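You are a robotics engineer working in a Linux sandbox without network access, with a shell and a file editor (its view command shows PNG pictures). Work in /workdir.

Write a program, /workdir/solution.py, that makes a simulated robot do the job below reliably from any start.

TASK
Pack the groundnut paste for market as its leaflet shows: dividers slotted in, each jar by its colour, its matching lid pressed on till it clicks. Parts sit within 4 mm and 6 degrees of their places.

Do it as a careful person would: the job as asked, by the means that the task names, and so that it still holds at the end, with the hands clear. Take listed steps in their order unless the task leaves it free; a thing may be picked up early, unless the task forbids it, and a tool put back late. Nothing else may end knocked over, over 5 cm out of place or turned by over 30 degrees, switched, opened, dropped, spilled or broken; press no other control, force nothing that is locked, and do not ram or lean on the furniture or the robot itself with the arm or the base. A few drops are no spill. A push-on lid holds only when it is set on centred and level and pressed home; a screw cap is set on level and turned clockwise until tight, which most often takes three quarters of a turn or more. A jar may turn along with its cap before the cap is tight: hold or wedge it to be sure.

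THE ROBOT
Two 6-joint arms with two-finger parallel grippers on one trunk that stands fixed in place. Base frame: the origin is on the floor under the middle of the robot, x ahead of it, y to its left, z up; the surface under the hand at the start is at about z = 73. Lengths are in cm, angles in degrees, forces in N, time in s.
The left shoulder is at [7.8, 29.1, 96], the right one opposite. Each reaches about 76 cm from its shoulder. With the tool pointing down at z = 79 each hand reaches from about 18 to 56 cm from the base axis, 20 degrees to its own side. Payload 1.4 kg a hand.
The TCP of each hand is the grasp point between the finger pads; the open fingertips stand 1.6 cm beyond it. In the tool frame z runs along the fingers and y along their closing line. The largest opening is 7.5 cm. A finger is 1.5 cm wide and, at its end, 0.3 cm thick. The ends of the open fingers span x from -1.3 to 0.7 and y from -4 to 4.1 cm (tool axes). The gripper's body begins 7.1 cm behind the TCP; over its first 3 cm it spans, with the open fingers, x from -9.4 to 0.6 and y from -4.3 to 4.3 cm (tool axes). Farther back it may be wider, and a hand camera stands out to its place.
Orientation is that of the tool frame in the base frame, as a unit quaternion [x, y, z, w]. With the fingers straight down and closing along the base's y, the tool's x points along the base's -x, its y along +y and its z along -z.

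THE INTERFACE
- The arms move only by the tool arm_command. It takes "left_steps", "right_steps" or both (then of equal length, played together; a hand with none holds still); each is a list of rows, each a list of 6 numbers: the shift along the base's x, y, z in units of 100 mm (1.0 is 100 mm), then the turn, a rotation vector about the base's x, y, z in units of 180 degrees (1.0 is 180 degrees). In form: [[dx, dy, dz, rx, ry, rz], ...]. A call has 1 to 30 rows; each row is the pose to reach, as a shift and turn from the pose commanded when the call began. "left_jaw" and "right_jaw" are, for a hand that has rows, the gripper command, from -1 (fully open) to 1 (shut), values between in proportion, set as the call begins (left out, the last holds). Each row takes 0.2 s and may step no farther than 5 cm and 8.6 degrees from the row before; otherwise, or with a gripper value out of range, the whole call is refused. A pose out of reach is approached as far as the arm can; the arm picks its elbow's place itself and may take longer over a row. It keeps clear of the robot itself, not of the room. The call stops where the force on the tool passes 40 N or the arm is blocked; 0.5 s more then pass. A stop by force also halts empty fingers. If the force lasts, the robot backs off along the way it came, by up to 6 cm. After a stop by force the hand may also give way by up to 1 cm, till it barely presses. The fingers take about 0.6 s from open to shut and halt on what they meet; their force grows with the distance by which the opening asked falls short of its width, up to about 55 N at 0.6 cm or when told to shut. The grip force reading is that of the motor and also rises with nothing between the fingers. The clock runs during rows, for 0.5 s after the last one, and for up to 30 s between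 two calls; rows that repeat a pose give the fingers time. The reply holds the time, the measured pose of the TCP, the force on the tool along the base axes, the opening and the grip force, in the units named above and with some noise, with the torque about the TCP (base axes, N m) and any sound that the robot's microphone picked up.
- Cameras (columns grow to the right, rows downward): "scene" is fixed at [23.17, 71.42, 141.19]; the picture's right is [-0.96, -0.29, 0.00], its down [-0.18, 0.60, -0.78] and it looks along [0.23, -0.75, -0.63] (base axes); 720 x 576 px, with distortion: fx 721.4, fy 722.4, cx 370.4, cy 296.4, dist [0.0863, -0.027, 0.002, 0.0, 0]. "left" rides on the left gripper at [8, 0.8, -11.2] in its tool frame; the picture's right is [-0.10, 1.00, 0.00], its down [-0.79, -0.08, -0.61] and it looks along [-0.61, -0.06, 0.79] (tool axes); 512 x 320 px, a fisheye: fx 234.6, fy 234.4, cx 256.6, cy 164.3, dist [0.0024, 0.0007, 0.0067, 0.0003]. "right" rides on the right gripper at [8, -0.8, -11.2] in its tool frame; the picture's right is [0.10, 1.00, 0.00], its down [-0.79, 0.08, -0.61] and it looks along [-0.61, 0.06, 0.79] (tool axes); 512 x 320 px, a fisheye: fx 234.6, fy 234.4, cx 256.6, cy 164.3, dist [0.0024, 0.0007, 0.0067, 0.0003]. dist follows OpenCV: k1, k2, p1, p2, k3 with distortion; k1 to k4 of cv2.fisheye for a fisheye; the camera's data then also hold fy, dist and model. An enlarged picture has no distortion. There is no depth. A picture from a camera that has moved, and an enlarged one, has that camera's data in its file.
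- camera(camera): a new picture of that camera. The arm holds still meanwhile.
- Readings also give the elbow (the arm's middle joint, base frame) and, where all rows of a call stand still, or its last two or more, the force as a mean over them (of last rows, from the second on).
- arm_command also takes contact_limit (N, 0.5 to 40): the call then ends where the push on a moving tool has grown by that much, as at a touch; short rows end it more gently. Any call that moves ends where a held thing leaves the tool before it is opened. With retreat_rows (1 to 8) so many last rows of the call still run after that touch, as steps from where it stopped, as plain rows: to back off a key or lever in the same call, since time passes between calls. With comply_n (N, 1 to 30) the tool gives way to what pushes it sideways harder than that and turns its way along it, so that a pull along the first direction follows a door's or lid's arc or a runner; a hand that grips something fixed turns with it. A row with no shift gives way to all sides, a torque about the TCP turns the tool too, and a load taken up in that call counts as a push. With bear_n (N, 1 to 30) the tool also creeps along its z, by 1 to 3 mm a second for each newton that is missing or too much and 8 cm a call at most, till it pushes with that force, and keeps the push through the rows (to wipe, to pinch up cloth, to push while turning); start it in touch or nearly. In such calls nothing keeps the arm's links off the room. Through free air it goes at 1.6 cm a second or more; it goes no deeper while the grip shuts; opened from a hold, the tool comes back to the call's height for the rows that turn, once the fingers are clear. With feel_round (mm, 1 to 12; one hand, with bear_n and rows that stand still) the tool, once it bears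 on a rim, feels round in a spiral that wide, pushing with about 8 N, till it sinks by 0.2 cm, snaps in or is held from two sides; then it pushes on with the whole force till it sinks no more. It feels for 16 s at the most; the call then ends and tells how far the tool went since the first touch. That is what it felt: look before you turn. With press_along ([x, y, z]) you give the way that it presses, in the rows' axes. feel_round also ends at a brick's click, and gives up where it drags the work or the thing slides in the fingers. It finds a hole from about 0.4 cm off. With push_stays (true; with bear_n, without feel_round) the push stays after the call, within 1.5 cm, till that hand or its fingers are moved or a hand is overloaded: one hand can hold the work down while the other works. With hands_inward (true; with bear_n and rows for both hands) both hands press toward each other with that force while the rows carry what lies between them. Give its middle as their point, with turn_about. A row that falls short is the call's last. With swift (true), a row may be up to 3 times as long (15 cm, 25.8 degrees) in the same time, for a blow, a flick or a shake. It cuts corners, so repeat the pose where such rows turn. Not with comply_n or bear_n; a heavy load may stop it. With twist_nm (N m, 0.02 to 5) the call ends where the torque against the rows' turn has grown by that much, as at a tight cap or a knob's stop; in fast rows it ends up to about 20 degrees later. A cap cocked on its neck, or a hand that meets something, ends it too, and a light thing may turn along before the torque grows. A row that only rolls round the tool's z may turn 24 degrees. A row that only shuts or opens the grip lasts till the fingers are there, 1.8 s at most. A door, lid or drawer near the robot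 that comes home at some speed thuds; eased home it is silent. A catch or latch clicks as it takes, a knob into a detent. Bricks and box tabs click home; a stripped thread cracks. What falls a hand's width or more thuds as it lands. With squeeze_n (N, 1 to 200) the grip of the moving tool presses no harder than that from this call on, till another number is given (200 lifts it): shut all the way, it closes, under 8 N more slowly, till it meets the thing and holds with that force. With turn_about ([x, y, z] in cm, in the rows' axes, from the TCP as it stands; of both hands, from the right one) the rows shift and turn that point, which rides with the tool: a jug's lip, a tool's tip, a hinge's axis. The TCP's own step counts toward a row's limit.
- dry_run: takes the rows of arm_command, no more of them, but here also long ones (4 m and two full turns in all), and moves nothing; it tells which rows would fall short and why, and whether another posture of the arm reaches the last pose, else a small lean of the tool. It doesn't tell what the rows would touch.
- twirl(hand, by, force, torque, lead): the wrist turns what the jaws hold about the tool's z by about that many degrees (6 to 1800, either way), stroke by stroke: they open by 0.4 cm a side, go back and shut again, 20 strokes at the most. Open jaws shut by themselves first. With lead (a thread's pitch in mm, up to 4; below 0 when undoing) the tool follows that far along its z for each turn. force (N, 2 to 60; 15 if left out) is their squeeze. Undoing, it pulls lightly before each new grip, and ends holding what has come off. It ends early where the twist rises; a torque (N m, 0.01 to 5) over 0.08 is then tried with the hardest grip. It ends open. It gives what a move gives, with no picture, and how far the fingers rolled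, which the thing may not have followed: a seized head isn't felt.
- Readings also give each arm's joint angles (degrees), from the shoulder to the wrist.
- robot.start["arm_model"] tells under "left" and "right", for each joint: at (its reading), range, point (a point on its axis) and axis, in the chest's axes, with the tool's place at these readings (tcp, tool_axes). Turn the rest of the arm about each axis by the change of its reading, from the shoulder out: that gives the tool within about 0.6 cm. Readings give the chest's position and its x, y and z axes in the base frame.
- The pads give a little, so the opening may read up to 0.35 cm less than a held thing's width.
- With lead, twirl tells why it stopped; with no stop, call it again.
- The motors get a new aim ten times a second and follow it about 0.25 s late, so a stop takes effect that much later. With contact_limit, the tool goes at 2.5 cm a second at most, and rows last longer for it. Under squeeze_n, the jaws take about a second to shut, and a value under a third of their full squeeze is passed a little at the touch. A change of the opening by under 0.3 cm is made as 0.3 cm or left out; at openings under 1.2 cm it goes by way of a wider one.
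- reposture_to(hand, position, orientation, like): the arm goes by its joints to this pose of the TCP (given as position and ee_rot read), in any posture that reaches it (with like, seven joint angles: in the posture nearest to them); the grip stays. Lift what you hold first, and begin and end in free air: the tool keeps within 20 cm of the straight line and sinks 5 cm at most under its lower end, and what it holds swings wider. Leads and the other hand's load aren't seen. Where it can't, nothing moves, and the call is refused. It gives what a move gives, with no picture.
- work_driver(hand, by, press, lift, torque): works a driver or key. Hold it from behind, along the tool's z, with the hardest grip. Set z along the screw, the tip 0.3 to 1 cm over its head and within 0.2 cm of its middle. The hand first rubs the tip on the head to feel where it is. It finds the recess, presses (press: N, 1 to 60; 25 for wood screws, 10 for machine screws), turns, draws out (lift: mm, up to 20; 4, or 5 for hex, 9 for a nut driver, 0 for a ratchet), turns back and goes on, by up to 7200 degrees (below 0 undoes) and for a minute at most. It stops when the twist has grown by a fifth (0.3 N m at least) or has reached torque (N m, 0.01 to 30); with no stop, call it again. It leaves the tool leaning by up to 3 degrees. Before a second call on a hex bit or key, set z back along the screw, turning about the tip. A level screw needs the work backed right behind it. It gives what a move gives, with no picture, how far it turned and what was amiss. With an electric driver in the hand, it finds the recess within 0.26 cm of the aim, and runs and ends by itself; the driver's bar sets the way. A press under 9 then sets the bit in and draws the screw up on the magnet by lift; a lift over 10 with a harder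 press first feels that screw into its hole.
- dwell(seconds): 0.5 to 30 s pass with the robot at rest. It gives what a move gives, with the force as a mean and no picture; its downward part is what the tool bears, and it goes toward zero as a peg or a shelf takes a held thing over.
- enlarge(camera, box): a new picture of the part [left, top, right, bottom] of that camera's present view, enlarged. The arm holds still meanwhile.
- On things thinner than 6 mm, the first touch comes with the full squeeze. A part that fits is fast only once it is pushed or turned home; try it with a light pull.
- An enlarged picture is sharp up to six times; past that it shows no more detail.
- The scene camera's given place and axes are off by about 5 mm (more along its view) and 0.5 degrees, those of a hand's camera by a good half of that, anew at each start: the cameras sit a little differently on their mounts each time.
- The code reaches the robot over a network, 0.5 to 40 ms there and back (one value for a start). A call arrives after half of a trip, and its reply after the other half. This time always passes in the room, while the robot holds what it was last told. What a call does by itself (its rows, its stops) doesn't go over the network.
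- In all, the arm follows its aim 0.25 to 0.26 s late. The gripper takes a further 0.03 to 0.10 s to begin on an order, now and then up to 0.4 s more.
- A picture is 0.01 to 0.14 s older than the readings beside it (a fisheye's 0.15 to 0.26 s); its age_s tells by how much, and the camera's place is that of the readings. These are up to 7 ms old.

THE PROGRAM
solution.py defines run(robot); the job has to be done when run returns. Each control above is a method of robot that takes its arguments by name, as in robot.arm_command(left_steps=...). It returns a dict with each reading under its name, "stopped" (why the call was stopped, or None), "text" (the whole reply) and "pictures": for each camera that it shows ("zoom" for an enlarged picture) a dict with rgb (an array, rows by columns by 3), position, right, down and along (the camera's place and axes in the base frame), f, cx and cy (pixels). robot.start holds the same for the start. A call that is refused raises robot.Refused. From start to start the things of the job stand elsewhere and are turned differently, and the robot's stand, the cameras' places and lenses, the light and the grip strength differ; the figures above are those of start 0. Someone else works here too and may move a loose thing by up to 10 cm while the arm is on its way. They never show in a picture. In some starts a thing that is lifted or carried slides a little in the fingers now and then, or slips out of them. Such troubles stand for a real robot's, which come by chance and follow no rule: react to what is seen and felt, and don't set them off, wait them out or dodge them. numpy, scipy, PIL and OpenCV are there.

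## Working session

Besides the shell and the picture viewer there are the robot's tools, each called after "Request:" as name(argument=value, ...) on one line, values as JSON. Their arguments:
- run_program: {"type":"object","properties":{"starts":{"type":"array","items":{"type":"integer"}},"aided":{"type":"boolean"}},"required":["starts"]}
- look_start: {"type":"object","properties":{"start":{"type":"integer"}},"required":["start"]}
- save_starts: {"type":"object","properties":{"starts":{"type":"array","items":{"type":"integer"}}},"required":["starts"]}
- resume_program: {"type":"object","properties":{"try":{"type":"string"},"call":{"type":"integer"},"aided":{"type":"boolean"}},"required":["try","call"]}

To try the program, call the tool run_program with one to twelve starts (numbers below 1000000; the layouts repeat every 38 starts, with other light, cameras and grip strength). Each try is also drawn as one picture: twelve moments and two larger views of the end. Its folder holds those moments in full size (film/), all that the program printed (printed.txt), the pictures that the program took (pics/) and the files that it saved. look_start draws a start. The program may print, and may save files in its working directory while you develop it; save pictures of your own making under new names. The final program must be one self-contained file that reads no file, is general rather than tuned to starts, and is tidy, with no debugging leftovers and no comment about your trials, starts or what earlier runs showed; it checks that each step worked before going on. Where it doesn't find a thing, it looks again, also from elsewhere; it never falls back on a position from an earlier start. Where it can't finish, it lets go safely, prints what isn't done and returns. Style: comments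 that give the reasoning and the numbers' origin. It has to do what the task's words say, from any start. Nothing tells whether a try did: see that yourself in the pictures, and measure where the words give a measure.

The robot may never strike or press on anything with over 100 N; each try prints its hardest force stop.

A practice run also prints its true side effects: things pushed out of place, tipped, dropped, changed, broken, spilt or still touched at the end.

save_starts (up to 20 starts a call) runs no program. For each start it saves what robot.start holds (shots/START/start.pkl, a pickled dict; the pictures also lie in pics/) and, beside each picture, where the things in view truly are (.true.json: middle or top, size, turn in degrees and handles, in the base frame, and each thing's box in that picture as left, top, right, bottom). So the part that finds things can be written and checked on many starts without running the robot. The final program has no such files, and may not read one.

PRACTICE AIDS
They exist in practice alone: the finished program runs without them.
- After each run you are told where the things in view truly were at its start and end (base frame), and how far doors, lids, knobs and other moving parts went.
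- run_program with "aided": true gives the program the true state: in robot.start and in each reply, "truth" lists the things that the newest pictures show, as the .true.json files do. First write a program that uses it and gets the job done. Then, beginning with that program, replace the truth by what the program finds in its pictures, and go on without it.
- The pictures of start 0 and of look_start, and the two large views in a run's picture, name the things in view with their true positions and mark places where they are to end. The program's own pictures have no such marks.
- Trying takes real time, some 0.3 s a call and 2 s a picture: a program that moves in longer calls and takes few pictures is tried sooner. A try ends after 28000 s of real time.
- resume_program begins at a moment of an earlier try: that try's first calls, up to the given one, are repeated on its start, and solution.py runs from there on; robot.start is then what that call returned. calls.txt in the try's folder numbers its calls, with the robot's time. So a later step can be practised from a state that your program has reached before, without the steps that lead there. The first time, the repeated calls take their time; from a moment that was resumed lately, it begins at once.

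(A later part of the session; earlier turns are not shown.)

```bash
cd /workdir/dev; cat src/60_plan.py src/90_job.py
```

```text
# ---------------------------------------------------------------------------
# Choosing grasps
# ---------------------------------------------------------------------------

# Per kind: the height of the fingertips over its foot, its width there, and the
# openings to take it and to let it go in the crate.
TIP, WIDTH, TAKE, LEAVE = ({kind: numbers[i] for kind, numbers in {
    "long": (1.6, BOARD, 3.6, 1.8),
    "short": (1.6, BOARD, 3.6, 1.8),
    "jar": (3.9, 2 * JAR_R, FULL_OPENING, 6.1),
    "inverted": (3.9, 2 * JAR_R, FULL_OPENING, FULL_OPENING),
    "fallen": (1.4, 2 * JAR_R, FULL_OPENING, FULL_OPENING),
    "lid": (0.45, 2 * LID_R, FULL_OPENING, 6.2),
    "capped": (LID_SEAT + 0.45, 2 * LID_R, 6.6, 6.2),
    "wall": (2.4, WALL + LINER, 3.0, 2.2),
}.items()} for i in range(4))
# Where along a divider it may be taken; a short one has the long one under its middle.
# For a fallen jar this is how far to one side: beside a wall, a finger may roll it into the middle.
# For a standing one it is how much higher: with the fingers on its neck, the camera may clear the crate.
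ALONG = {"long": (0.0, -5.0, -7.0), "short": (-2.6,), "fallen": (0.0, -0.7, 0.7, -1.4, 1.4, -1.9, 1.9), "jar": (0.0, 1.2)}
# A lean adds reach, but lowers the camera behind the fingers toward the table. Leaning back keeps it off the slab.
TILTS = (-22, -12, -3, 5, 12, 19, 26, 32, 37, 41, 45, 49, 53, 57, 61, 65)
# To turn a jar by a right angle, the hand has to lean far one way and then the other.
TURNING_TILTS = (-44, -36, -28, -20, -12, 20, 28, 36, 44, 52)
RELAY_COST = 1.4


@functools.cache
def hand_points(opening):
    """Balls that cover a hand, in tool axes: centres and radii. The first 72 are the fingers."""
    levels = np.array([(1.55, -0.4, 0.25), (0.6, -1.3, 0.45), (-0.35, -2.2, 0.6), (-1.3, -3.1, 0.8),
                       (-3.3, -5.6, 1.6), (-5.3, -8.0, 2.4)])
    balls = [(x, s * (opening / 2 + y), z, 0.1 if z > -2 else 0.4) for s in (-1, 1) for z, back, thick in levels
             for x in (0.65, (0.65 + back) / 2, back) for y in (0, thick)]
    half = max(3.7, opening / 2 + 2.0)
    balls += [(x, y, z, 0.6) for x in (0.9, -4.2, -9.4) for y in np.linspace(-half, half, 5) for z in (-6.4, -10)]
    balls += [(4, 0, -11.5, 1.2), (8.2, -0.8, -11.5, 2.0), (8.2, 0.8, -11.5, 2.0), (-4.4, 0, -15, 4.0)]
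    return np.array(balls)[:, :3], np.array(balls)[:, 3]


def fingertip(R):
    """The lowest point of shut fingers whose axes are R, in those axes."""
    points = hand_points(0)[0][:72]
    heights = points @ R[2]
    return points[heights < heights.min() + 0.01].mean(0)


def distance(points, things):
    """How far each point lies from the nearest of the things."""
    gaps = np.full(len(points), np.inf)
    for thing in things:
        local = apply(inv(thing.T), points)
        for solid in thing.hull:
            gaps = np.minimum(gaps, solid.distance(local))
    return gaps


def berth(points, radii):
    """The least gap between these balls and the robot's slab or its shoulders."""
    slab = (points[:, ::2] - (SLAB_X, SLAB_Z)).max(1)
    shoulders = norm(abs(points[:, :2]) - shoulder(1)[:2], axis=1) - SHOULDER_R
    return (np.minimum(slab, shoulders) - radii).min()


def room(points, radii, things):
    """The least gap between these balls and the things, the table or the robot."""
    return min((np.minimum(distance(points, things), points[:, 2] - TABLE) - radii).min(), berth(points, radii))


def trespass(bench, points, radii, y):
    """How far these balls stand out sideways beyond where the job's things are, and a thing at y.

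    The neighbours' things, which the map lacks, stand as little as 4.5 cm beyond the outermost.
    """
    sides = np.r_[bench.zone[:, 1], y]
    return max(0, (points[:, 1] + radii).max() - sides.max() - 4, sides.min() - 4 - (points[:, 1] - radii).min())


def blind(arm, tool, T):
    """Whether the slab hides a thing at T from the camera of a hand at this pose."""
    eye = (tool @ arm.mount)[:3, 3]
    return SLAB_MASK.hit(eye, unit(T[None, :3, 3] + UP - eye))[0][0] < np.inf


class Hold:
    """How a hand has a thing at one place. A carry keeps the arm, the lean and the place along a divider."""

    def __init__(self, kind, key, heading):
        self.kind, self.key, self.heading, self.cost = kind, key, heading, np.inf
        self.arm, self.tilt, self.along = key

    def tool(self, T):
        """The tool's pose for the thing standing at T."""
        heading = self.heading
        if self.kind not in ROUND:
            heading += (yaw_of(T) - heading + 45) % 90 - 45
        # A lying jar is pinched on the hand's side of its middle, where the hand will be above it once it stands.
        if self.kind == "fallen":
            R, back = attitude(heading, self.tilt), 1.1 * np.sign(self.tilt) * abs(cos(heading - yaw_of(T)))
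            return pose(apply(T, UP * (JAR_R - 0.3)) + turn(2, heading) @ (-back, self.along, 0) - R @ PINCH, R)
        # The pinch lies 0.8 cm beyond the TCP, and the fingertips' corner is their lowest point.
        spot = apply(T, UP * TIP[self.kind]) + UP * (1.55 * cos(self.tilt) + 0.65 * sin(abs(self.tilt)))
        spot += self.along * (UP if self.kind == "jar" else toward(heading))
        return pose(spot - toward(heading) * 0.8 * sin(self.tilt), attitude(heading, self.tilt))

    def rights(self, T):
        """Whether it can stand a fallen jar on its bottom, for which the fingers have to lean toward that end."""
        return cos(self.heading - yaw_of(T)) * np.sign(self.tilt) < -0.7


def best_holds(bench, thing, T, opening, keys=None):
    """For each arm, lean and place along the thing, the cheapest hold of it at T."""
    points, radii = hand_points(opening)
    # A thing may have been seen a few millimetres too low.
    T = raised(T, max(0, TABLE - T[2, 3]))
    others = [other for other in bench.things if other is not thing and norm(other.T[:2, 3] - T[:2, 3]) < 45]
    itself, best = Thing(thing.kind, T, thing.colour), {}
    tilts = TURNING_TILTS if thing.kind in UPSET else TILTS
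    for key in itertools.product(bench.arms, tilts, ALONG.get(thing.kind, (0.0,))) if keys is None else keys:
        arm, tilt, along = key
        by_neck = thing.kind == "jar" and along > 0
        if by_neck and tilt < 41:
            continue
        outward = bearing(T[:3, 3] - shoulder(arm.side))
        # A fallen jar is short enough to be taken by its ends, too.
        headings = (outward + np.arange(-90, 91, 10) if thing.kind in ROUND
                    else yaw_of(T) + np.arange(0, 360, 90 if thing.kind == "fallen" and not along else 180))
        ranked = []
        for heading in headings:
            hold = Hold(thing.kind, key, heading)
            tool = hold.tool(T)
            slack = min(arm.slack(tool), arm.slack(raised(tool, 7)))
            if slack > 0:
                # From a lean of 28 degrees on, the camera looks too flat to judge distance well; a lid's seat needs that most.
                flatness = max(0, tilt - 28) / (4 if T[2, 3] > TABLE + RIM else 10)
                strain = abs(tilt - 15) / 25 + flatness + abs(along) / 15 + by_neck
                if thing.kind in UPSET:
                    # The more the hand leans, the less the jar does when it is let go.
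                    strain = abs(abs(tilt) - 40) / 20 + abs(along) + 3 * (thing.kind == "fallen" and not hold.rights(T))
                ranked.append((strain + abs(wrap(heading - outward)) / 120 + max(0, 15 - slack) / 6, hold, tool))
        for strain, hold, tool in sorted(ranked, key=lambda entry: entry[0]):
            if key in best and strain >= best[key].cost:
                break
            placed = apply(tool, points)
            free = min(room(placed[:72], radii[:72], others) + 0.3, room(placed[72:], radii[72:], others + [itself]))
            # The robot shuns its own body by its readings, which may be 2 cm off.
            hold.cost = (strain + 3 * max(0, 0.6 - free) + max(0, 2 - berth(placed, radii))
                         + 0.6 * trespass(bench, placed, radii, T[1, 3]) + 1.5 * (blind(arm, tool, T) + bench.failed(tool, points)))
            if free > 0.1 and (key not in best or hold.cost < best[key].cost):
                best[key] = hold
    return best


def opening_for(thing):
    """Among the jars in the crate there is no room to open fully."""
    return TAKE["capped" if thing.carrier and thing.kind in ROUND else thing.kind]


def easiest(holds):
    return min(holds.values(), key=lambda hold: hold.cost)


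def cheapest(takes, leaves):
    """The best carry between two places, as (cost, hold to take, hold to leave)."""
    pairs = [(takes[key].cost + leaves[key].cost, takes[key], leaves[key]) for key in takes if key in leaves]
    return min(pairs, key=lambda pair: pair[0], default=(np.inf, None, None))


def free_spots(bench, thing):
    """Places among the job's things with room to set a jar or lid down, the handiest for both arms first."""
    points, fence = GROUND[::4, ::4].reshape(-1, 3), ConvexHull(bench.zone).equations
    points = points[((points[:, :2] @ fence[:, :2].T + fence[:, 2]).max(1) < 0)
                    & (distance(points + UP, [other for other in bench.things if other is not thing]) > JAR_R + 2.2)]
    while len(points):
        spot = points[norm(points[:, :2] - (42, 0), axis=1).argmin()]
        points = points[norm(points - spot, axis=1) > 5]
        yield flat(*spot)


def relay(bench, thing, takes, leaves=None):
    """The best spot on the table at which to change the hold: (cost, hold to take, hold to leave, spot).

    With no seat to go on to, the spot has to suit a time when the crate is full.
    """
    ways = [(np.inf, None, None, None)]
    with bench.only(bench.things + ([] if leaves else [Thing("load", bench.crate.T)])):
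        for spot in itertools.islice(free_spots(bench, thing), 14):
            halfway = best_holds(bench, thing, spot, FULL_OPENING)
            cost, first, second = cheapest(takes, halfway)
            if first:
                # Setting down on the bare table needs little care.
                cost -= 0.7 * second.cost
                ways.append((cost + (cheapest(halfway, leaves)[0] if leaves else easiest(halfway).cost), first, second, spot))
            if sum(way[0] < np.inf for way in ways) == 4:
                break
    return min(ways, key=lambda way: way[0])


def route(bench, thing, takes, leaves):
    """The best next carry toward a seat: (hold to take, hold to leave, spot on the table or None for the seat)."""
    cost, first, second = cheapest(takes, leaves)
    if thing.kind in ROUND and leaves and cost > easiest(takes).cost + easiest(leaves).cost + RELAY_COST + 0.5:
        detour, *way = relay(bench, thing, takes, leaves)
        if detour + RELAY_COST < cost:
            return way
    if not first:
        raise Trouble(f"no hold of the {thing} reaches its place")
    return first, second, None


# ---------------------------------------------------------------------------
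# The job
# ---------------------------------------------------------------------------

# The task allows 4 mm, and the views from above are good to 1 mm, at worst to 2 mm.
# A jar that keeps coming to rest off its middle is allowed a little more each time.
WELL_CENTRED, PER_FIX = 0.21, 0.025


def choose(bench, things, seats):
    """Pairs things with seats so that all carries are easy, and gives the one to begin with: (thing, hold, seat)."""
    kind = things[0].kind
    leaves = [best_holds(bench, things[0], bench.crate.T @ seat, LEAVE[kind]) for seat in seats]
    takes = {thing: best_holds(bench, thing, thing.T, opening_for(thing)) for thing in things}
    # The near ones may be what is in the way of the far ones.
    things = [thing for thing in things if takes[thing]]
    if not things:
        raise Trouble(f"a {next(iter(takes))} is out of reach")
    if not all(leaves):
        raise Trouble(f"the place of a {things[0]} is out of reach")
    costs = np.array([[cheapest(takes[thing], holds)[0] for holds in leaves] for thing in things])
    detours = np.add.outer([easiest(takes[thing]).cost for thing in things], [easiest(holds).cost for holds in leaves])
    detours += RELAY_COST + 0.8 if kind in ROUND else 100
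    pairs = zip(*linear_sum_assignment(np.minimum(costs, detours)))
    # The far seats come first, as the hand would otherwise have to reach over full ones.
    i, j = max(pairs, key=lambda pair: (bench.crate.T @ seats[pair[1]])[0, 3] + easiest(leaves[pair[1]]).cost)
    thing = things[i]
    hold = route(bench, thing, takes[thing], leaves[j])[0]
    note("PLAN", thing, thing.T[:2, 3], seats[j][:2, 3], hold.arm.name, hold.tilt, hold.along, round(hold.heading), costs[i, j].round(1))
    return thing, hold, seats[j]


def deliver(bench, arm, seats):
    """Brings the held thing to one of these seats, or to the table if another hold would do much better."""
    thing, key = arm.held, arm.hold.key
    leaves = [best_holds(bench, thing, bench.crate.T @ seat, LEAVE[thing.kind]) for seat in seats]
    seat, holds = min(zip(seats, leaves), key=lambda pair: pair[1][key].cost if key in pair[1] else np.inf)
    _, hold, spot = route(bench, thing, {key: arm.hold}, holds)
    if spot is not None:
        note("RELAY", spot[:2, 3])
        return set_down(bench, hold, spot)
    if thing.kind == "lid":
        return cap(Setting(bench, hold, seat, min(bench.all("jar"), key=lambda jar: gap(jar.seat, seat)[0])))
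    return (stand_in if thing.kind in ROUND else slot_in)(Setting(bench, hold, seat))


def check_dividers(bench, kind):
    """Checks from above that the dividers of this kind are down at both ends."""
    inspect(bench, bench.all(kind))
    for thing in bench.all(kind):
        high = misfit(thing, bench.crate.T @ thing.seat)[:, 2].max()
        note("CHECK", thing, misfit(thing, bench.crate.T @ thing.seat).ravel())
        if high > 0.45:
            thing.seat = None
            raise Trouble(f"the {thing} stands {high:.1f} cm too high")
        thing.T = bench.crate.T @ thing.seat
    return True


def straighten(bench):
    """Checks the jars from above, and sets right those that are amiss. Tells whether all were right."""
    jars, amiss = [thing for thing in bench.packed() if thing.kind in ROUND], []
    inspect(bench, jars)
    for thing in jars:
        off = misfit(thing, bench.crate.T @ thing.seat)[0]
        if thing.kind == "jar" and (off[2] > 0.5 or norm(off[:2]) > 0.9):
            thing.seat = None
            raise Trouble(f"a {thing} is not down in its cell")
        # Pressing a lid on shakes the other jars about, so they are centred once all have theirs.
        if thing.kind == "capped" and not bench.all("lid") and norm(off[:2]) > WELL_CENTRED + PER_FIX * thing.fixes:
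            amiss.append(thing)
    for thing in amiss:
        thing.fixes += 1
        holds = best_holds(bench, thing, thing.T, TAKE[thing.kind])
        if not holds:
            raise Trouble(f"the {thing} is out of reach")
        hold = easiest(holds)
        note("PLAN", "fix", thing.T[:2, 3], thing.seat[:2, 3], hold.arm.name, hold.tilt, hold.along, round(hold.heading), hold.cost)
        grip(bench, thing, hold)
        centre(Setting(bench, hold.arm.hold, thing.seat))
    return not amiss


def advance(bench, kind, colour, seats):
    """Does the next thing that a step needs. Tells whether the step is done and checked."""
    arm, seats = next((arm for arm in bench.arms if arm.held), None), bench.open_seats(kind, seats)
    upset = [thing for thing in bench.things if thing.kind in UPSET]
    if arm and arm.held.kind == "capped":
        stand_in(Setting(bench, arm.hold, arm.held.seat))
    elif arm and (arm.held.kind, arm.held.colour) == (kind, colour):
        if kind in ROUND or not fetch_far_crate(bench):
            deliver(bench, arm, seats)
    elif arm:
        put_aside(bench, arm)
    elif upset:
        set_right(bench, upset[0])
    elif not seats:
        return straighten(bench) if kind in ROUND else check_dividers(bench, kind)
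    elif not (fetch_far_thing(bench) if kind in ROUND else shift_rack(bench) or fetch_far_crate(bench)):
        thing, hold, seat = choose(bench, bench.loose(kind, colour), seats)
        take(bench, thing, hold)
        deliver(bench, hold.arm, [seat])
    return False


def recover(bench, trouble):
    """Gets the hands clear again, and brings the map up to date."""
    if isinstance(trouble, Lost):
        trouble.thing.missing = True
        bench.blanks.append(trouble.thing.T)
    for arm in bench.arms:
        if arm.held and not holds(arm, arm.held.kind):
            arm.held.T, arm.held.missing, arm.held = arm.tool @ arm.grip, True, None
        if arm.held and isinstance(trouble, Jammed):
            arm.held.carrier = bench.crate
            let_go(arm, LEAVE[arm.held.kind])
        if lowest(arm, arm.tool) < CRUISE:
            if not arm.held:
                arm.jaws(min(FULL_OPENING, arm.opening + 1.2))
            points, radii = hand_points(arm.opening)
            outward = np.clip(2 - berth(apply(arm.tool, points), radii), 0, 2)
            arm.ease(shifted(arm.tool, (outward, 0, CRUISE - lowest(arm, arm.tool))), pace=0.6, fade=4, free=False)
        if not arm.held:
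            arm.jaws(FULL_OPENING)
    bench.loosen_crate(0.5, 2.0)
    for thing in bench.things:
        if thing.missing:
            find_again(bench, thing)
            thing.missing = False


def pack(bench, kind, colour, seats):
    """One step of the leaflet. Each trouble is reported, and the step goes on from what is then seen."""
    trouble = None
    for _ in range(12):
        try:
            if trouble:
                recover(bench, trouble)
            if any(advance(bench, kind, colour, seats) for _ in range(16)):
                return
            break
        except Trouble as new:
            print(f"Trouble: {new}.")
            note("trouble", new)
            trouble = new
    raise Trouble(f"the step of the {Thing(kind, None, colour)}s")


def free_hand(bench, arm):
    """What a hand still holds is stood on a free spot, or else on what lies right under it."""
    with contextlib.suppress(Trouble):
        if arm.held.kind in ("jar", "lid"):
            put_aside(bench, arm)
        else:
            arm.glide([raised(arm.tool, TABLE - lowest(arm, arm.tool))], pace=0.4, contact_limit=8)
    if arm.held:
        let_go(arm, LEAVE[arm.held.kind])


def run(robot):
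    bench, left = Bench(robot), list(STEPS)
    try:
        survey(bench)
        while left:
            pack(bench, *left[0])
            del left[0]
        print("The crate is packed.")
    except Trouble as trouble:
        print(f"Gave up on {trouble}. Not done:", ", ".join(f"{Thing(kind, None, colour)}s" for kind, colour, _ in left))
    for arm in sorted(bench.arms, key=lambda arm: not arm.held):
        with contextlib.suppress(Trouble):
            if arm.held:
                free_hand(bench, arm)
            park(arm)
```

```bash
cd /workdir/dev; cat src/80_skills.py
```

```text
# ---------------------------------------------------------------------------
# Taking and setting down
# ---------------------------------------------------------------------------

# Dividers get the full squeeze in any case; 35 N holds a jar and does not dent a lid.
SQUEEZE, FULL_SQUEEZE = 35, 200
TOP = RIM - FLOOR       # the crate's rim over its floor
NOTCH = 1.6             # a short divider whose notch misses the long one's stands this high
NECK = JAR_H - LID_SEAT  # a lid that misses the jar's neck lies this high


class Jammed(Trouble):
    """The held thing must not be lifted, as the crate would come along."""


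def holds(arm, kind):
    """Whether the fingers are shut on such a thing; the pads give by up to 0.35 cm."""
    other = {"jar": 2 * NECK_R, "fallen": JAR_H}.get(kind, np.inf)
    return any(abs(arm.opening - width + 0.1) < 0.35 for width in (WIDTH[kind], other))


def grip(bench, thing, hold):
    """Brings the fingers round a standing thing, looking again at each stage, and shuts them."""
    arm, over, opening = hold.arm, thing.height - TIP[thing.kind], opening_for(thing)

    def look(target, shift):
        if blind(arm, arm.tool, thing.T):
            return None
        view = arm.look()
        # What stands in the crate has been measured from above, which a flat view could only spoil.
        if thing.carrier is bench.crate:
            bench.sight_crate(view, arm)
        else:
            bench.sight([view], target, shift)
        return view

    call_up(bench, arm)
    above = raised(hold.tool(thing.T), over + 4)
    # Where the slab would hide it from the hand, it is measured from before the slab's edge.
    if blind(arm, hold.tool(thing.T), thing.T):
        above = shifted(above, (max(0, SLAB_X + 2 - (above @ arm.mount)[0, 3]), 0, max(0, CRUISE - lowest(arm, above))))
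    travel(arm, above, opening=opening)
    view = look(thing.carrier or thing, 1.0)
    # The map is a centimetre or two off, too much to thread the fingers between things.
    for other in bench.things:
        if view and other is not thing and other.kind in ROUND and not other.carrier and gap(other.T, thing.T)[0] < 14:
            with contextlib.suppress(Lost):
                bench.sight([view], other, 0.8)
    hold = best_holds(bench, thing, thing.T, opening, [hold.key]).get(hold.key)
    if not hold:
        raise Trouble(f"the {thing} needs another hold")
    # It counts as failed until the fingers are shut on the thing, so that a new try takes another hold.
    bench.failures.append(hold.tool(thing.T))
    above = raised(hold.tool(thing.T), over + 4)
    shift, angle = gap(arm.aim, above)
    if shift > 3 or angle > 15:
        travel(arm, above)
    arm.ease(raised(hold.tool(thing.T), over + 0.9), pace=0.8, fade=12)
    look(thing, 0.3)
    for _ in range(3):
        arm.ease(hold.tool(thing.T), free=False)
        # The fingers now hide much of it; should it really be gone, they will close on nothing.
        with contextlib.suppress(Lost):
            look(thing, 0.2)
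        miss = hold.tool(thing.T)[:3, 3] - arm.tool[:3, 3]
        note("take miss", miss)
        if norm(miss[:2]) < 0.35 and abs(miss[2]) < 0.35:
            break
        arm.unsure += 0.5
        arm.ease(raised(hold.tool(thing.T), 1.2), fade=12)
    else:
        arm.ease(hold.tool(thing.T), free=False)
    arm.jaws(0, rows=7, squeeze_n=FULL_SQUEEZE if thing.kind in LENGTH else SQUEEZE)
    note("grip", arm.opening)
    if not holds(arm, thing.kind):
        raise Lost(thing, f"the fingers closed to {arm.opening} cm on the {thing}")
    bench.failures.pop()
    # The pads centre the thing between them and set it square to themselves.
    found = inv(arm.tool) @ thing.T
    up, across = unit(found[:3, 2] * [1, 0, 1]), np.array([0.0, 1.0, 0.0])
    square = np.c_[np.cross(across, up), across, up]
    arm.held, arm.hold = thing, hold
    arm.grip = pose(found[:3, 3] * [1, 0, 1], square @ quarter_turns(square.T @ found[:3, :3]))
    thing.carrier, arm.views = None, []
    arm.unsure += 1


def take(bench, thing, hold):
    arm, slotted = hold.arm, thing.carrier is bench.crate and thing.kind not in ROUND
    grip(bench, thing, hold)
    if slotted:
        draw_out(Setting(bench, arm.hold, inv(bench.crate.T) @ raised(upright(thing.T), FLOOR)))
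    else:
        arm.ease(raised(arm.tool, 2.2), fade=8)
    bench.sight_held(arm.look(), arm)


def let_go(arm, opening):
    """Opens the fingers and draws them up clear of the thing."""
    thing = arm.held
    arm.jaws(opening)
    arm.held = None
    arm.ease(raised(arm.tool, thing.height - TIP[thing.kind] + 1.2), pace=0.6, fade=4, free=False)


def tool_for(hold, T):
    """The tool's pose that puts the held thing at T, however it has come to sit in the fingers."""
    held = hold.arm.grip
    turned = T[:3, :3].T @ hold.tool(T)[:3, :3] @ held[:3, :3]
    if hold.kind in ROUND:
        return T @ pose(R=righting(turned[:, 2]) @ turned) @ inv(held)
    return T @ pose(R=quarter_turns(turned)) @ inv(held)


def misfit(thing, T):
    """Where the two ends of a thing's foot lie from their places, in the frame of its place T."""
    ends = np.outer([-0.5, 0.5], [LENGTH.get(thing.kind, 0), 0, 0])
    found = apply(inv(T) @ thing.T, ends)
    return found[np.argsort(found[:, 0])] - ends


def set_down(bench, hold, spot):
    """Stands the held thing on the table."""
    arm, thing = hold.arm, hold.arm.held
    travel(arm, tool_for(hold, raised(spot, 2.5)))
    bench.sight_held(arm.look(), arm)
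    arm.ease(tool_for(hold, raised(spot, 1.0)), fade=12)
    # The table's height is known to about 4 mm, and the soft arm only leans on it.
    arm.ease(tool_for(hold, raised(spot, -0.5)), pace=0.15, fade=6, free=False)
    thing.T, thing.seat = upright(arm.tool @ arm.grip), None
    let_go(arm, TAKE[thing.kind])


def look_from_side(bench, arm):
    """Has the other hand look how a divider that hangs over the crate has turned in the fingers."""
    helper, = (other for other in bench.arms if other is not arm)
    middle, working, ways = arm.held.T[:3, 3], limbs(arm.side, arm.tool), []
    for spot in itertools.product(range(22, 53, 5), helper.side * np.arange(16, 37, 4), [ALOFT]):
        heading, far = bearing(middle - spot), norm((middle - spot)[:2])
        # At this lean the crate shows under the fingers. Each arm is about 8 cm thick.
        goal = pose(spot, attitude(heading, 22))
        if helper.slack(goal) > 5 and norm(limbs(helper.side, goal)[:, None] - working, axis=-1).min() > 16:
            ways.append((abs(sin(heading - yaw_of(arm.held.T))) - abs(far - 20) / 40, goal))
    if not ways:
        return
    # The two arms' errors differ, so the crate links their pictures.
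    in_crate = inv(bench.crate.T) @ arm.tool
    with contextlib.suppress(Trouble):
        travel(helper, max(ways, key=lambda way: way[0])[1], opening=FULL_OPENING)
        view = helper.look(wide=True)
        bench.sight_crate(view, helper, hand_mask(arm.tool, arm.opening))
        tool = bench.crate.T @ in_crate
        fit_grip(arm, [view.carried(tool, hand_mask(tool, arm.opening))], [SNUG, (0.3, 4), (0.8, 10)])
        # That link is good to 3 mm only, and across its line of sight the own camera knows better.
        fit_grip(arm, arm.views[-1:], [(0.08, 0.4), (0.25, 0.4)])
        arm.views = []
    park(helper)


def level(bench, hold):
    """Turns a divider back in the fingers, by standing it on a wall of the crate with a loosened grip."""
    arm, thing, inward = hold.arm, hold.arm.held, WIDTH["wall"] / 2
    walls = [flat(0, s * (CRATE_Y - inward), RIM) if thing.kind == "long" else flat(s * (CRATE_X - inward), 0, RIM, 90)
             for s in (-1, 1)]
    tool = max((hold.tool(bench.crate.T @ wall) for wall in walls), key=arm.slack)
    touch = TABLE + RIM - lowest(arm, tool)
    travel(arm, raised(tool, touch + 3))
    arm.ease(raised(tool, touch + 1), fade=12)
    # 8 N still hold its weight, but let it turn under a push of 4 N.
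    arm.jaws(0, squeeze_n=8)
    arm.bear([(raised(tool, (touch + 1) * max(0, 1 - i / 14)), 4 * min(1, i / 18)) for i in range(26)], np.array(PINCH))
    arm.jaws(0, rows=7, squeeze_n=FULL_SQUEEZE)
    turning = rotvec(righting((arm.tool @ arm.grip)[:3, 2])) @ arm.tool[:3, :3] * [0, 1, 0]
    arm.grip, arm.views = twist(np.r_[turning, 0, 0, 0], np.array(PINCH)) @ arm.grip, []
    arm.ease(raised(tool, 2), fade=4, free=False)
    note("LEVEL", turning, arm.opening)


class Setting:
    """Steers the held thing to its seat in the crate, or onto the jar under that seat."""

    def __init__(self, bench, hold, seat, jar=None):
        self.bench, self.hold, self.seat, self.jar = bench, hold, seat, jar
        self.arm, self.thing = hold.arm, hold.arm.held
        self.planned = bench.crate.T
        # Whether a divider may have turned in the fingers, which spoils its fit; 0.68 is the usual score.
        self.doubt, self.clearest = False, 0.68

    @property
    def place(self):
        if self.jar:
            return pose(apply(self.jar.T, LID_SEAT * UP), self.bench.crate.T[:3, :3])
        return self.bench.crate.T @ self.seat

    @property
    def misfit(self):
        return misfit(self.thing, self.place)

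    @property
    def height(self):
        return self.misfit[:, 2].mean()

    def depths(self):
        """Aims for one try after another; the camera judges least well along its line of sight."""
        ahead = toward(self.hold.heading - yaw_of(self.place))[:2]
        return [depth * ahead for depth in (0, -0.2, 0.2, 0, -0.35, 0.35)]

    def tool(self, height, aside=(0, 0)):
        return tool_for(self.hold, self.place @ pose((*aside, height)))

    def look(self, pushed=False):
        arm = self.arm
        if pushed:
            self.bench.loosen_crate(0.15, 0.5)
        view = arm.look()
        if not holds(arm, self.thing.kind):
            raise Lost(self.thing)
        self.bench.sight_crate(view, arm)
        shift, angle = gap(self.planned, self.bench.crate.T)
        if not pushed and (shift > 3 or angle > 10):
            raise Trouble(f"the crate has moved by {shift:.0f} cm and {angle:.0f} degrees")
        # In the crate, other edges pass for the held thing's; only a lid stays in plain sight.
        if pushed and self.thing.kind != "lid":
            arm.views = []
        else:
            score = self.bench.sight_held(view, arm)
            self.doubt |= self.thing.kind in LENGTH and score < 0.72 * self.clearest
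            if self.height < TOP + 1.5:
                self.clearest = max(self.clearest, score)
        # From lower down the lid hides the jar's mouth.
        if self.jar and self.height > NECK + 2:
            with contextlib.suppress(Lost):
                self.bench.sight([view], self.jar, 0.08, lean=0, lift=0)
        note("   misfit", self.misfit.ravel(), round(tilt_of(inv(self.place) @ self.thing.T), 1))

    def arrive(self, height):
        """The first careful move shows how the arm sags here, so it must end 2 cm clear of everything."""
        for last in (False, False, True):
            travel(self.arm, self.tool(max(height + 1.5, CRUISE - self.place[2, 3])))
            self.look()
            if last or not self.doubt:
                break
            look_from_side(self.bench, self.arm)
            # The wrist can make up for a few degrees; more would cost reach, and room for the fingers.
            self.doubt, self.clearest = gap(self.tool(0), self.hold.tool(self.place))[1] > 5, 0
            if self.doubt:
                level(self.bench, self.hold)
        self.doubt = False
        self.arm.unsure += 1
        self.lower(height, pace=0.8, fade=14)

    def hover(self, height, aside=(0, 0), within=0.3):
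        for _ in range(4):
            if self.doubt:
                self.arrive(height + 1.6)
            self.lower(height, aside, fade=14)
            if not self.doubt and abs(self.misfit[:, :2] - aside).max() < within:
                return

    def lower(self, height, aside=(0, 0), free=True, **options):
        self.arm.ease(self.tool(height, aside), free=free, **options)
        self.look(pushed=not free)

    def bear(self, steps, swing=1.0):
        """Rows through (height, sideways shift, downward force)."""
        self.arm.bear([(self.tool(height, aside), force) for height, aside, force in steps], self.arm.grip[:3, 3], swing)

    def enter(self, mouth, aside):
        """Comes down on an opening at this height; aiming 1 cm too low makes a push of about 2.5 N."""
        self.hover(mouth + 0.9, aside)
        self.bear([(height, aside, 0) for height in np.r_[np.linspace(mouth + 0.7, mouth - 1, 20), [mouth - 1] * 4]])
        self.look(pushed=True)
        return self.height < mouth - 0.5

    def stir(self, mouth, radius):
        """Feels round for an opening that has been missed."""
        heights = np.linspace(max(self.height, mouth), mouth - 1.2, 8).tolist() + [mouth - 1.2] * 20
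        self.bear([(height, radius * sin(180 * i / 27) * toward(40 * i)[:2], 0) for i, height in enumerate(heights)])
        self.look(pushed=True)
        return self.height < mouth - 0.5

    def finish(self):
        """Lets go, and notes how the thing stands; its step ends with a closer check."""
        thing, crate = self.thing, self.bench.crate
        thing.carrier, thing.seat = crate, self.seat
        let_go(self.arm, LEAVE[thing.kind])
        view = self.arm.look()
        self.bench.sight_crate(view, self.arm)
        if thing.kind in ROUND:
            with contextlib.suppress(Lost):
                self.bench.sight([view], thing, 0.2, lean=0.5)
        else:
            thing.T = crate.T @ self.seat
        note("DONE", thing, misfit(thing, crate.T @ self.seat).ravel(), self.arm.reply["clock"])


def draw_out(setting):
    """Lifts a divider off or out of its slots. A jammed one would lift the crate, so it has to follow freely."""
    arm, first, low = setting.arm, setting.height, setting.arm.tool
    for height in np.arange(first, TOP - 1, 1.2) + 1.2:
        arm.ease(setting.tool(height), pace=0.2, fade=4, free=False)
        # Friction makes a far-stretched arm lag too, so only a picture can tell.
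        try:
            setting.look(pushed=True)
            follows = setting.height - first > (arm.tool - low)[2, 3] - 0.7
        except Lost as lost:
            if lost.thing is setting.thing:
                raise
            follows = False
        if not follows:
            arm.ease(low, pace=0.2, fade=4, free=False)
            raise Jammed(f"the {setting.thing} is jammed")
    arm.ease(setting.tool(TOP + 1.4), pace=0.2, fade=4, free=False)


def push_down(setting, aside):
    """Lowers a divider that has entered its slots, and tells whether it got to the floor.

    It is aimed just 1.7 cm lower at a time, as a hard push on one end would turn it in
    the fingers. Halfway down, a short one's notch has to meet the long one's.
    """
    aim = TOP - 1
    while setting.height > 1:
        before, goal = setting.height, max(setting.height - 1.7, -0.1)
        setting.bear([(height, aside, 0) for height in np.r_[np.linspace(aim, goal, 12), [goal] * 6]])
        setting.look(pushed=True)
        aim = goal
        if setting.height > max(1, before - 0.7):
            at_notch = setting.thing.kind == "short" and abs(setting.height - NOTCH) < 0.5
            if not (at_notch and any(setting.stir(NOTCH, radius) for radius in (0.3, 0.5))):
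                return False
    if setting.height > 0.25:
        setting.bear([(-0.1, aside, force) for force in np.interp(range(18), (0, 9, 13, 17), (0, 3, 3, 0.3))])
    return True


def slot_in(setting):
    """A divider has 1 mm of play, about as much as the arm's scatter, so it may take some tries.

    Sliding it about on the rim would only drag the light crate along: after a miss it is
    lifted, and aimed a little away from where it landed and from the end that stood higher.
    """
    setting.arrive(TOP + 2.5)
    aside = np.zeros(2)
    for tries in range(1, 21):
        if not setting.enter(TOP, aside):
            ends = setting.misfit
            aside = 0.6 * aside - 0.25 * ends[:, :2].mean(0) + (np.clip(0.25 * (ends[0, 2] - ends[1, 2]), -0.07, 0.07), 0)
        elif push_down(setting, aside):
            return setting.finish()
        draw_out(setting)
        # Each miss may turn it by a degree or more, which its own camera hardly shows.
        setting.doubt |= tries % 3 == 2
    raise Trouble(f"the {setting.thing} does not enter its slots")


def stand_in(setting):
    """A jar has 3 mm of play each way in its cell."""
    setting.arrive(7.0)
    if not any(setting.enter(TOP, aside) for aside in setting.depths()):
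        raise Trouble(f"the {setting.thing} does not enter its cell")
    # Where it has got in, it is free to go on straight down.
    aside = np.clip(setting.misfit[0, :2] / 2, -0.15, 0.15)
    for force in (0, 2):
        setting.bear([(height, aside, force) for height in np.r_[np.linspace(setting.height, -0.3, 20), [-0.3] * 4]])
        setting.look(pushed=True)
        if setting.height < 0.35:
            break
    if setting.height > 0.8:
        raise Trouble(f"the {setting.thing} sticks {setting.height:.1f} cm over its place")
    setting.finish()


def centre(setting):
    """Lifts the held jar a little and stands it down again, until it stands in the middle of its cell."""
    aside = np.zeros(2)
    setting.look(pushed=True)
    for attempt in range(4):
        if norm(setting.misfit[0, :2]) < 0.15:
            break
        if attempt:
            aside = np.clip(aside - 0.5 * setting.misfit[0, :2], -0.25, 0.25)
        setting.arm.ease(setting.tool(0.9, aside), fade=8, free=False)
        setting.lower(-0.2, aside, fade=12, free=False)
    setting.finish()


def press_home(bench, hold, lid):
    """Presses ever harder until the lid snaps, with shut fingertips on its middle; between the pads it would slide and cock."""
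    arm, snaps, R = hold.arm, hold.arm.snaps, hold.tool(lid.T)[:3, :3]
    tip = fingertip(R)
    tool = pose(apply(lid.T, LID_H * UP) - R @ tip, R)
    arm.jaws(0, rows=5, squeeze_n=20)
    for force in (20, 27, 33, 39):
        arm.ease(raised(tool, 0.8), fade=12)
        # Each press rises and falls within one call, or it would count as blocked.
        with contextlib.suppress(Stopped):
            arm.bear([(raised(tool, height), 0) for height in (0.5, 0.2, 0)]
                     + [(tool, force * share) for share in np.interp(range(25), (0, 10, 14, 23), (0, 1, 1, 0))], tip, swing=0.6)
        note("press", force, arm.reply[arm.name + "_wrist_force"], (arm.tool - tool)[:3, 3])
        if arm.snaps > snaps:
            break
    arm.ease(raised(tool, 3), fade=4, free=False)
    arm.jaws(FULL_OPENING)


def cap(setting):
    """Sets the lid on and presses it home; from then on jar and lid are one thing."""
    bench, arm, jar, lid, snaps = setting.bench, setting.arm, setting.jar, setting.thing, setting.arm.snaps
    try:
        for aside in setting.depths():
            setting.arrive(NECK + 3.0)
            if setting.enter(NECK, aside) or setting.stir(NECK, 0.6):
                break
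            arm.ease(setting.tool(NECK + 1.5), fade=4, free=False)
        else:
            raise Trouble(f"the {lid} does not go on its jar")
        lid.carrier = bench.crate
        let_go(arm, LEAVE["lid"])
        if arm.snaps == snaps:
            view = arm.look()
            bench.sight_crate(view, arm)
            bench.sight([view], lid, 0.2, lean=1.5)
            note("lid", misfit(lid, setting.place)[0], tilt_of(lid.T))
            # A lid that is on the neck lies about 2 mm over its seat; one on the rim would be flipped off by the press.
            if misfit(lid, setting.place)[0, 2] > NECK - 0.25:
                raise Lost(lid, f"the {lid} lies askew on its jar")
            press_home(bench, setting.hold, lid)
    finally:
        if arm.snaps > snaps:
            capped = Thing("capped", jar.T, jar.colour, bench.crate)
            capped.seat = jar.seat
            bench.things = [thing for thing in bench.things if thing not in (jar, lid)] + [capped]
    if arm.snaps == snaps:
        raise Lost(lid, f"the {lid} does not snap")
    bench.loosen_crate(0.3, 1.0)
    bench.sight_crate(arm.look(), arm)
    note("DONE", lid, arm.reply["clock"])
```

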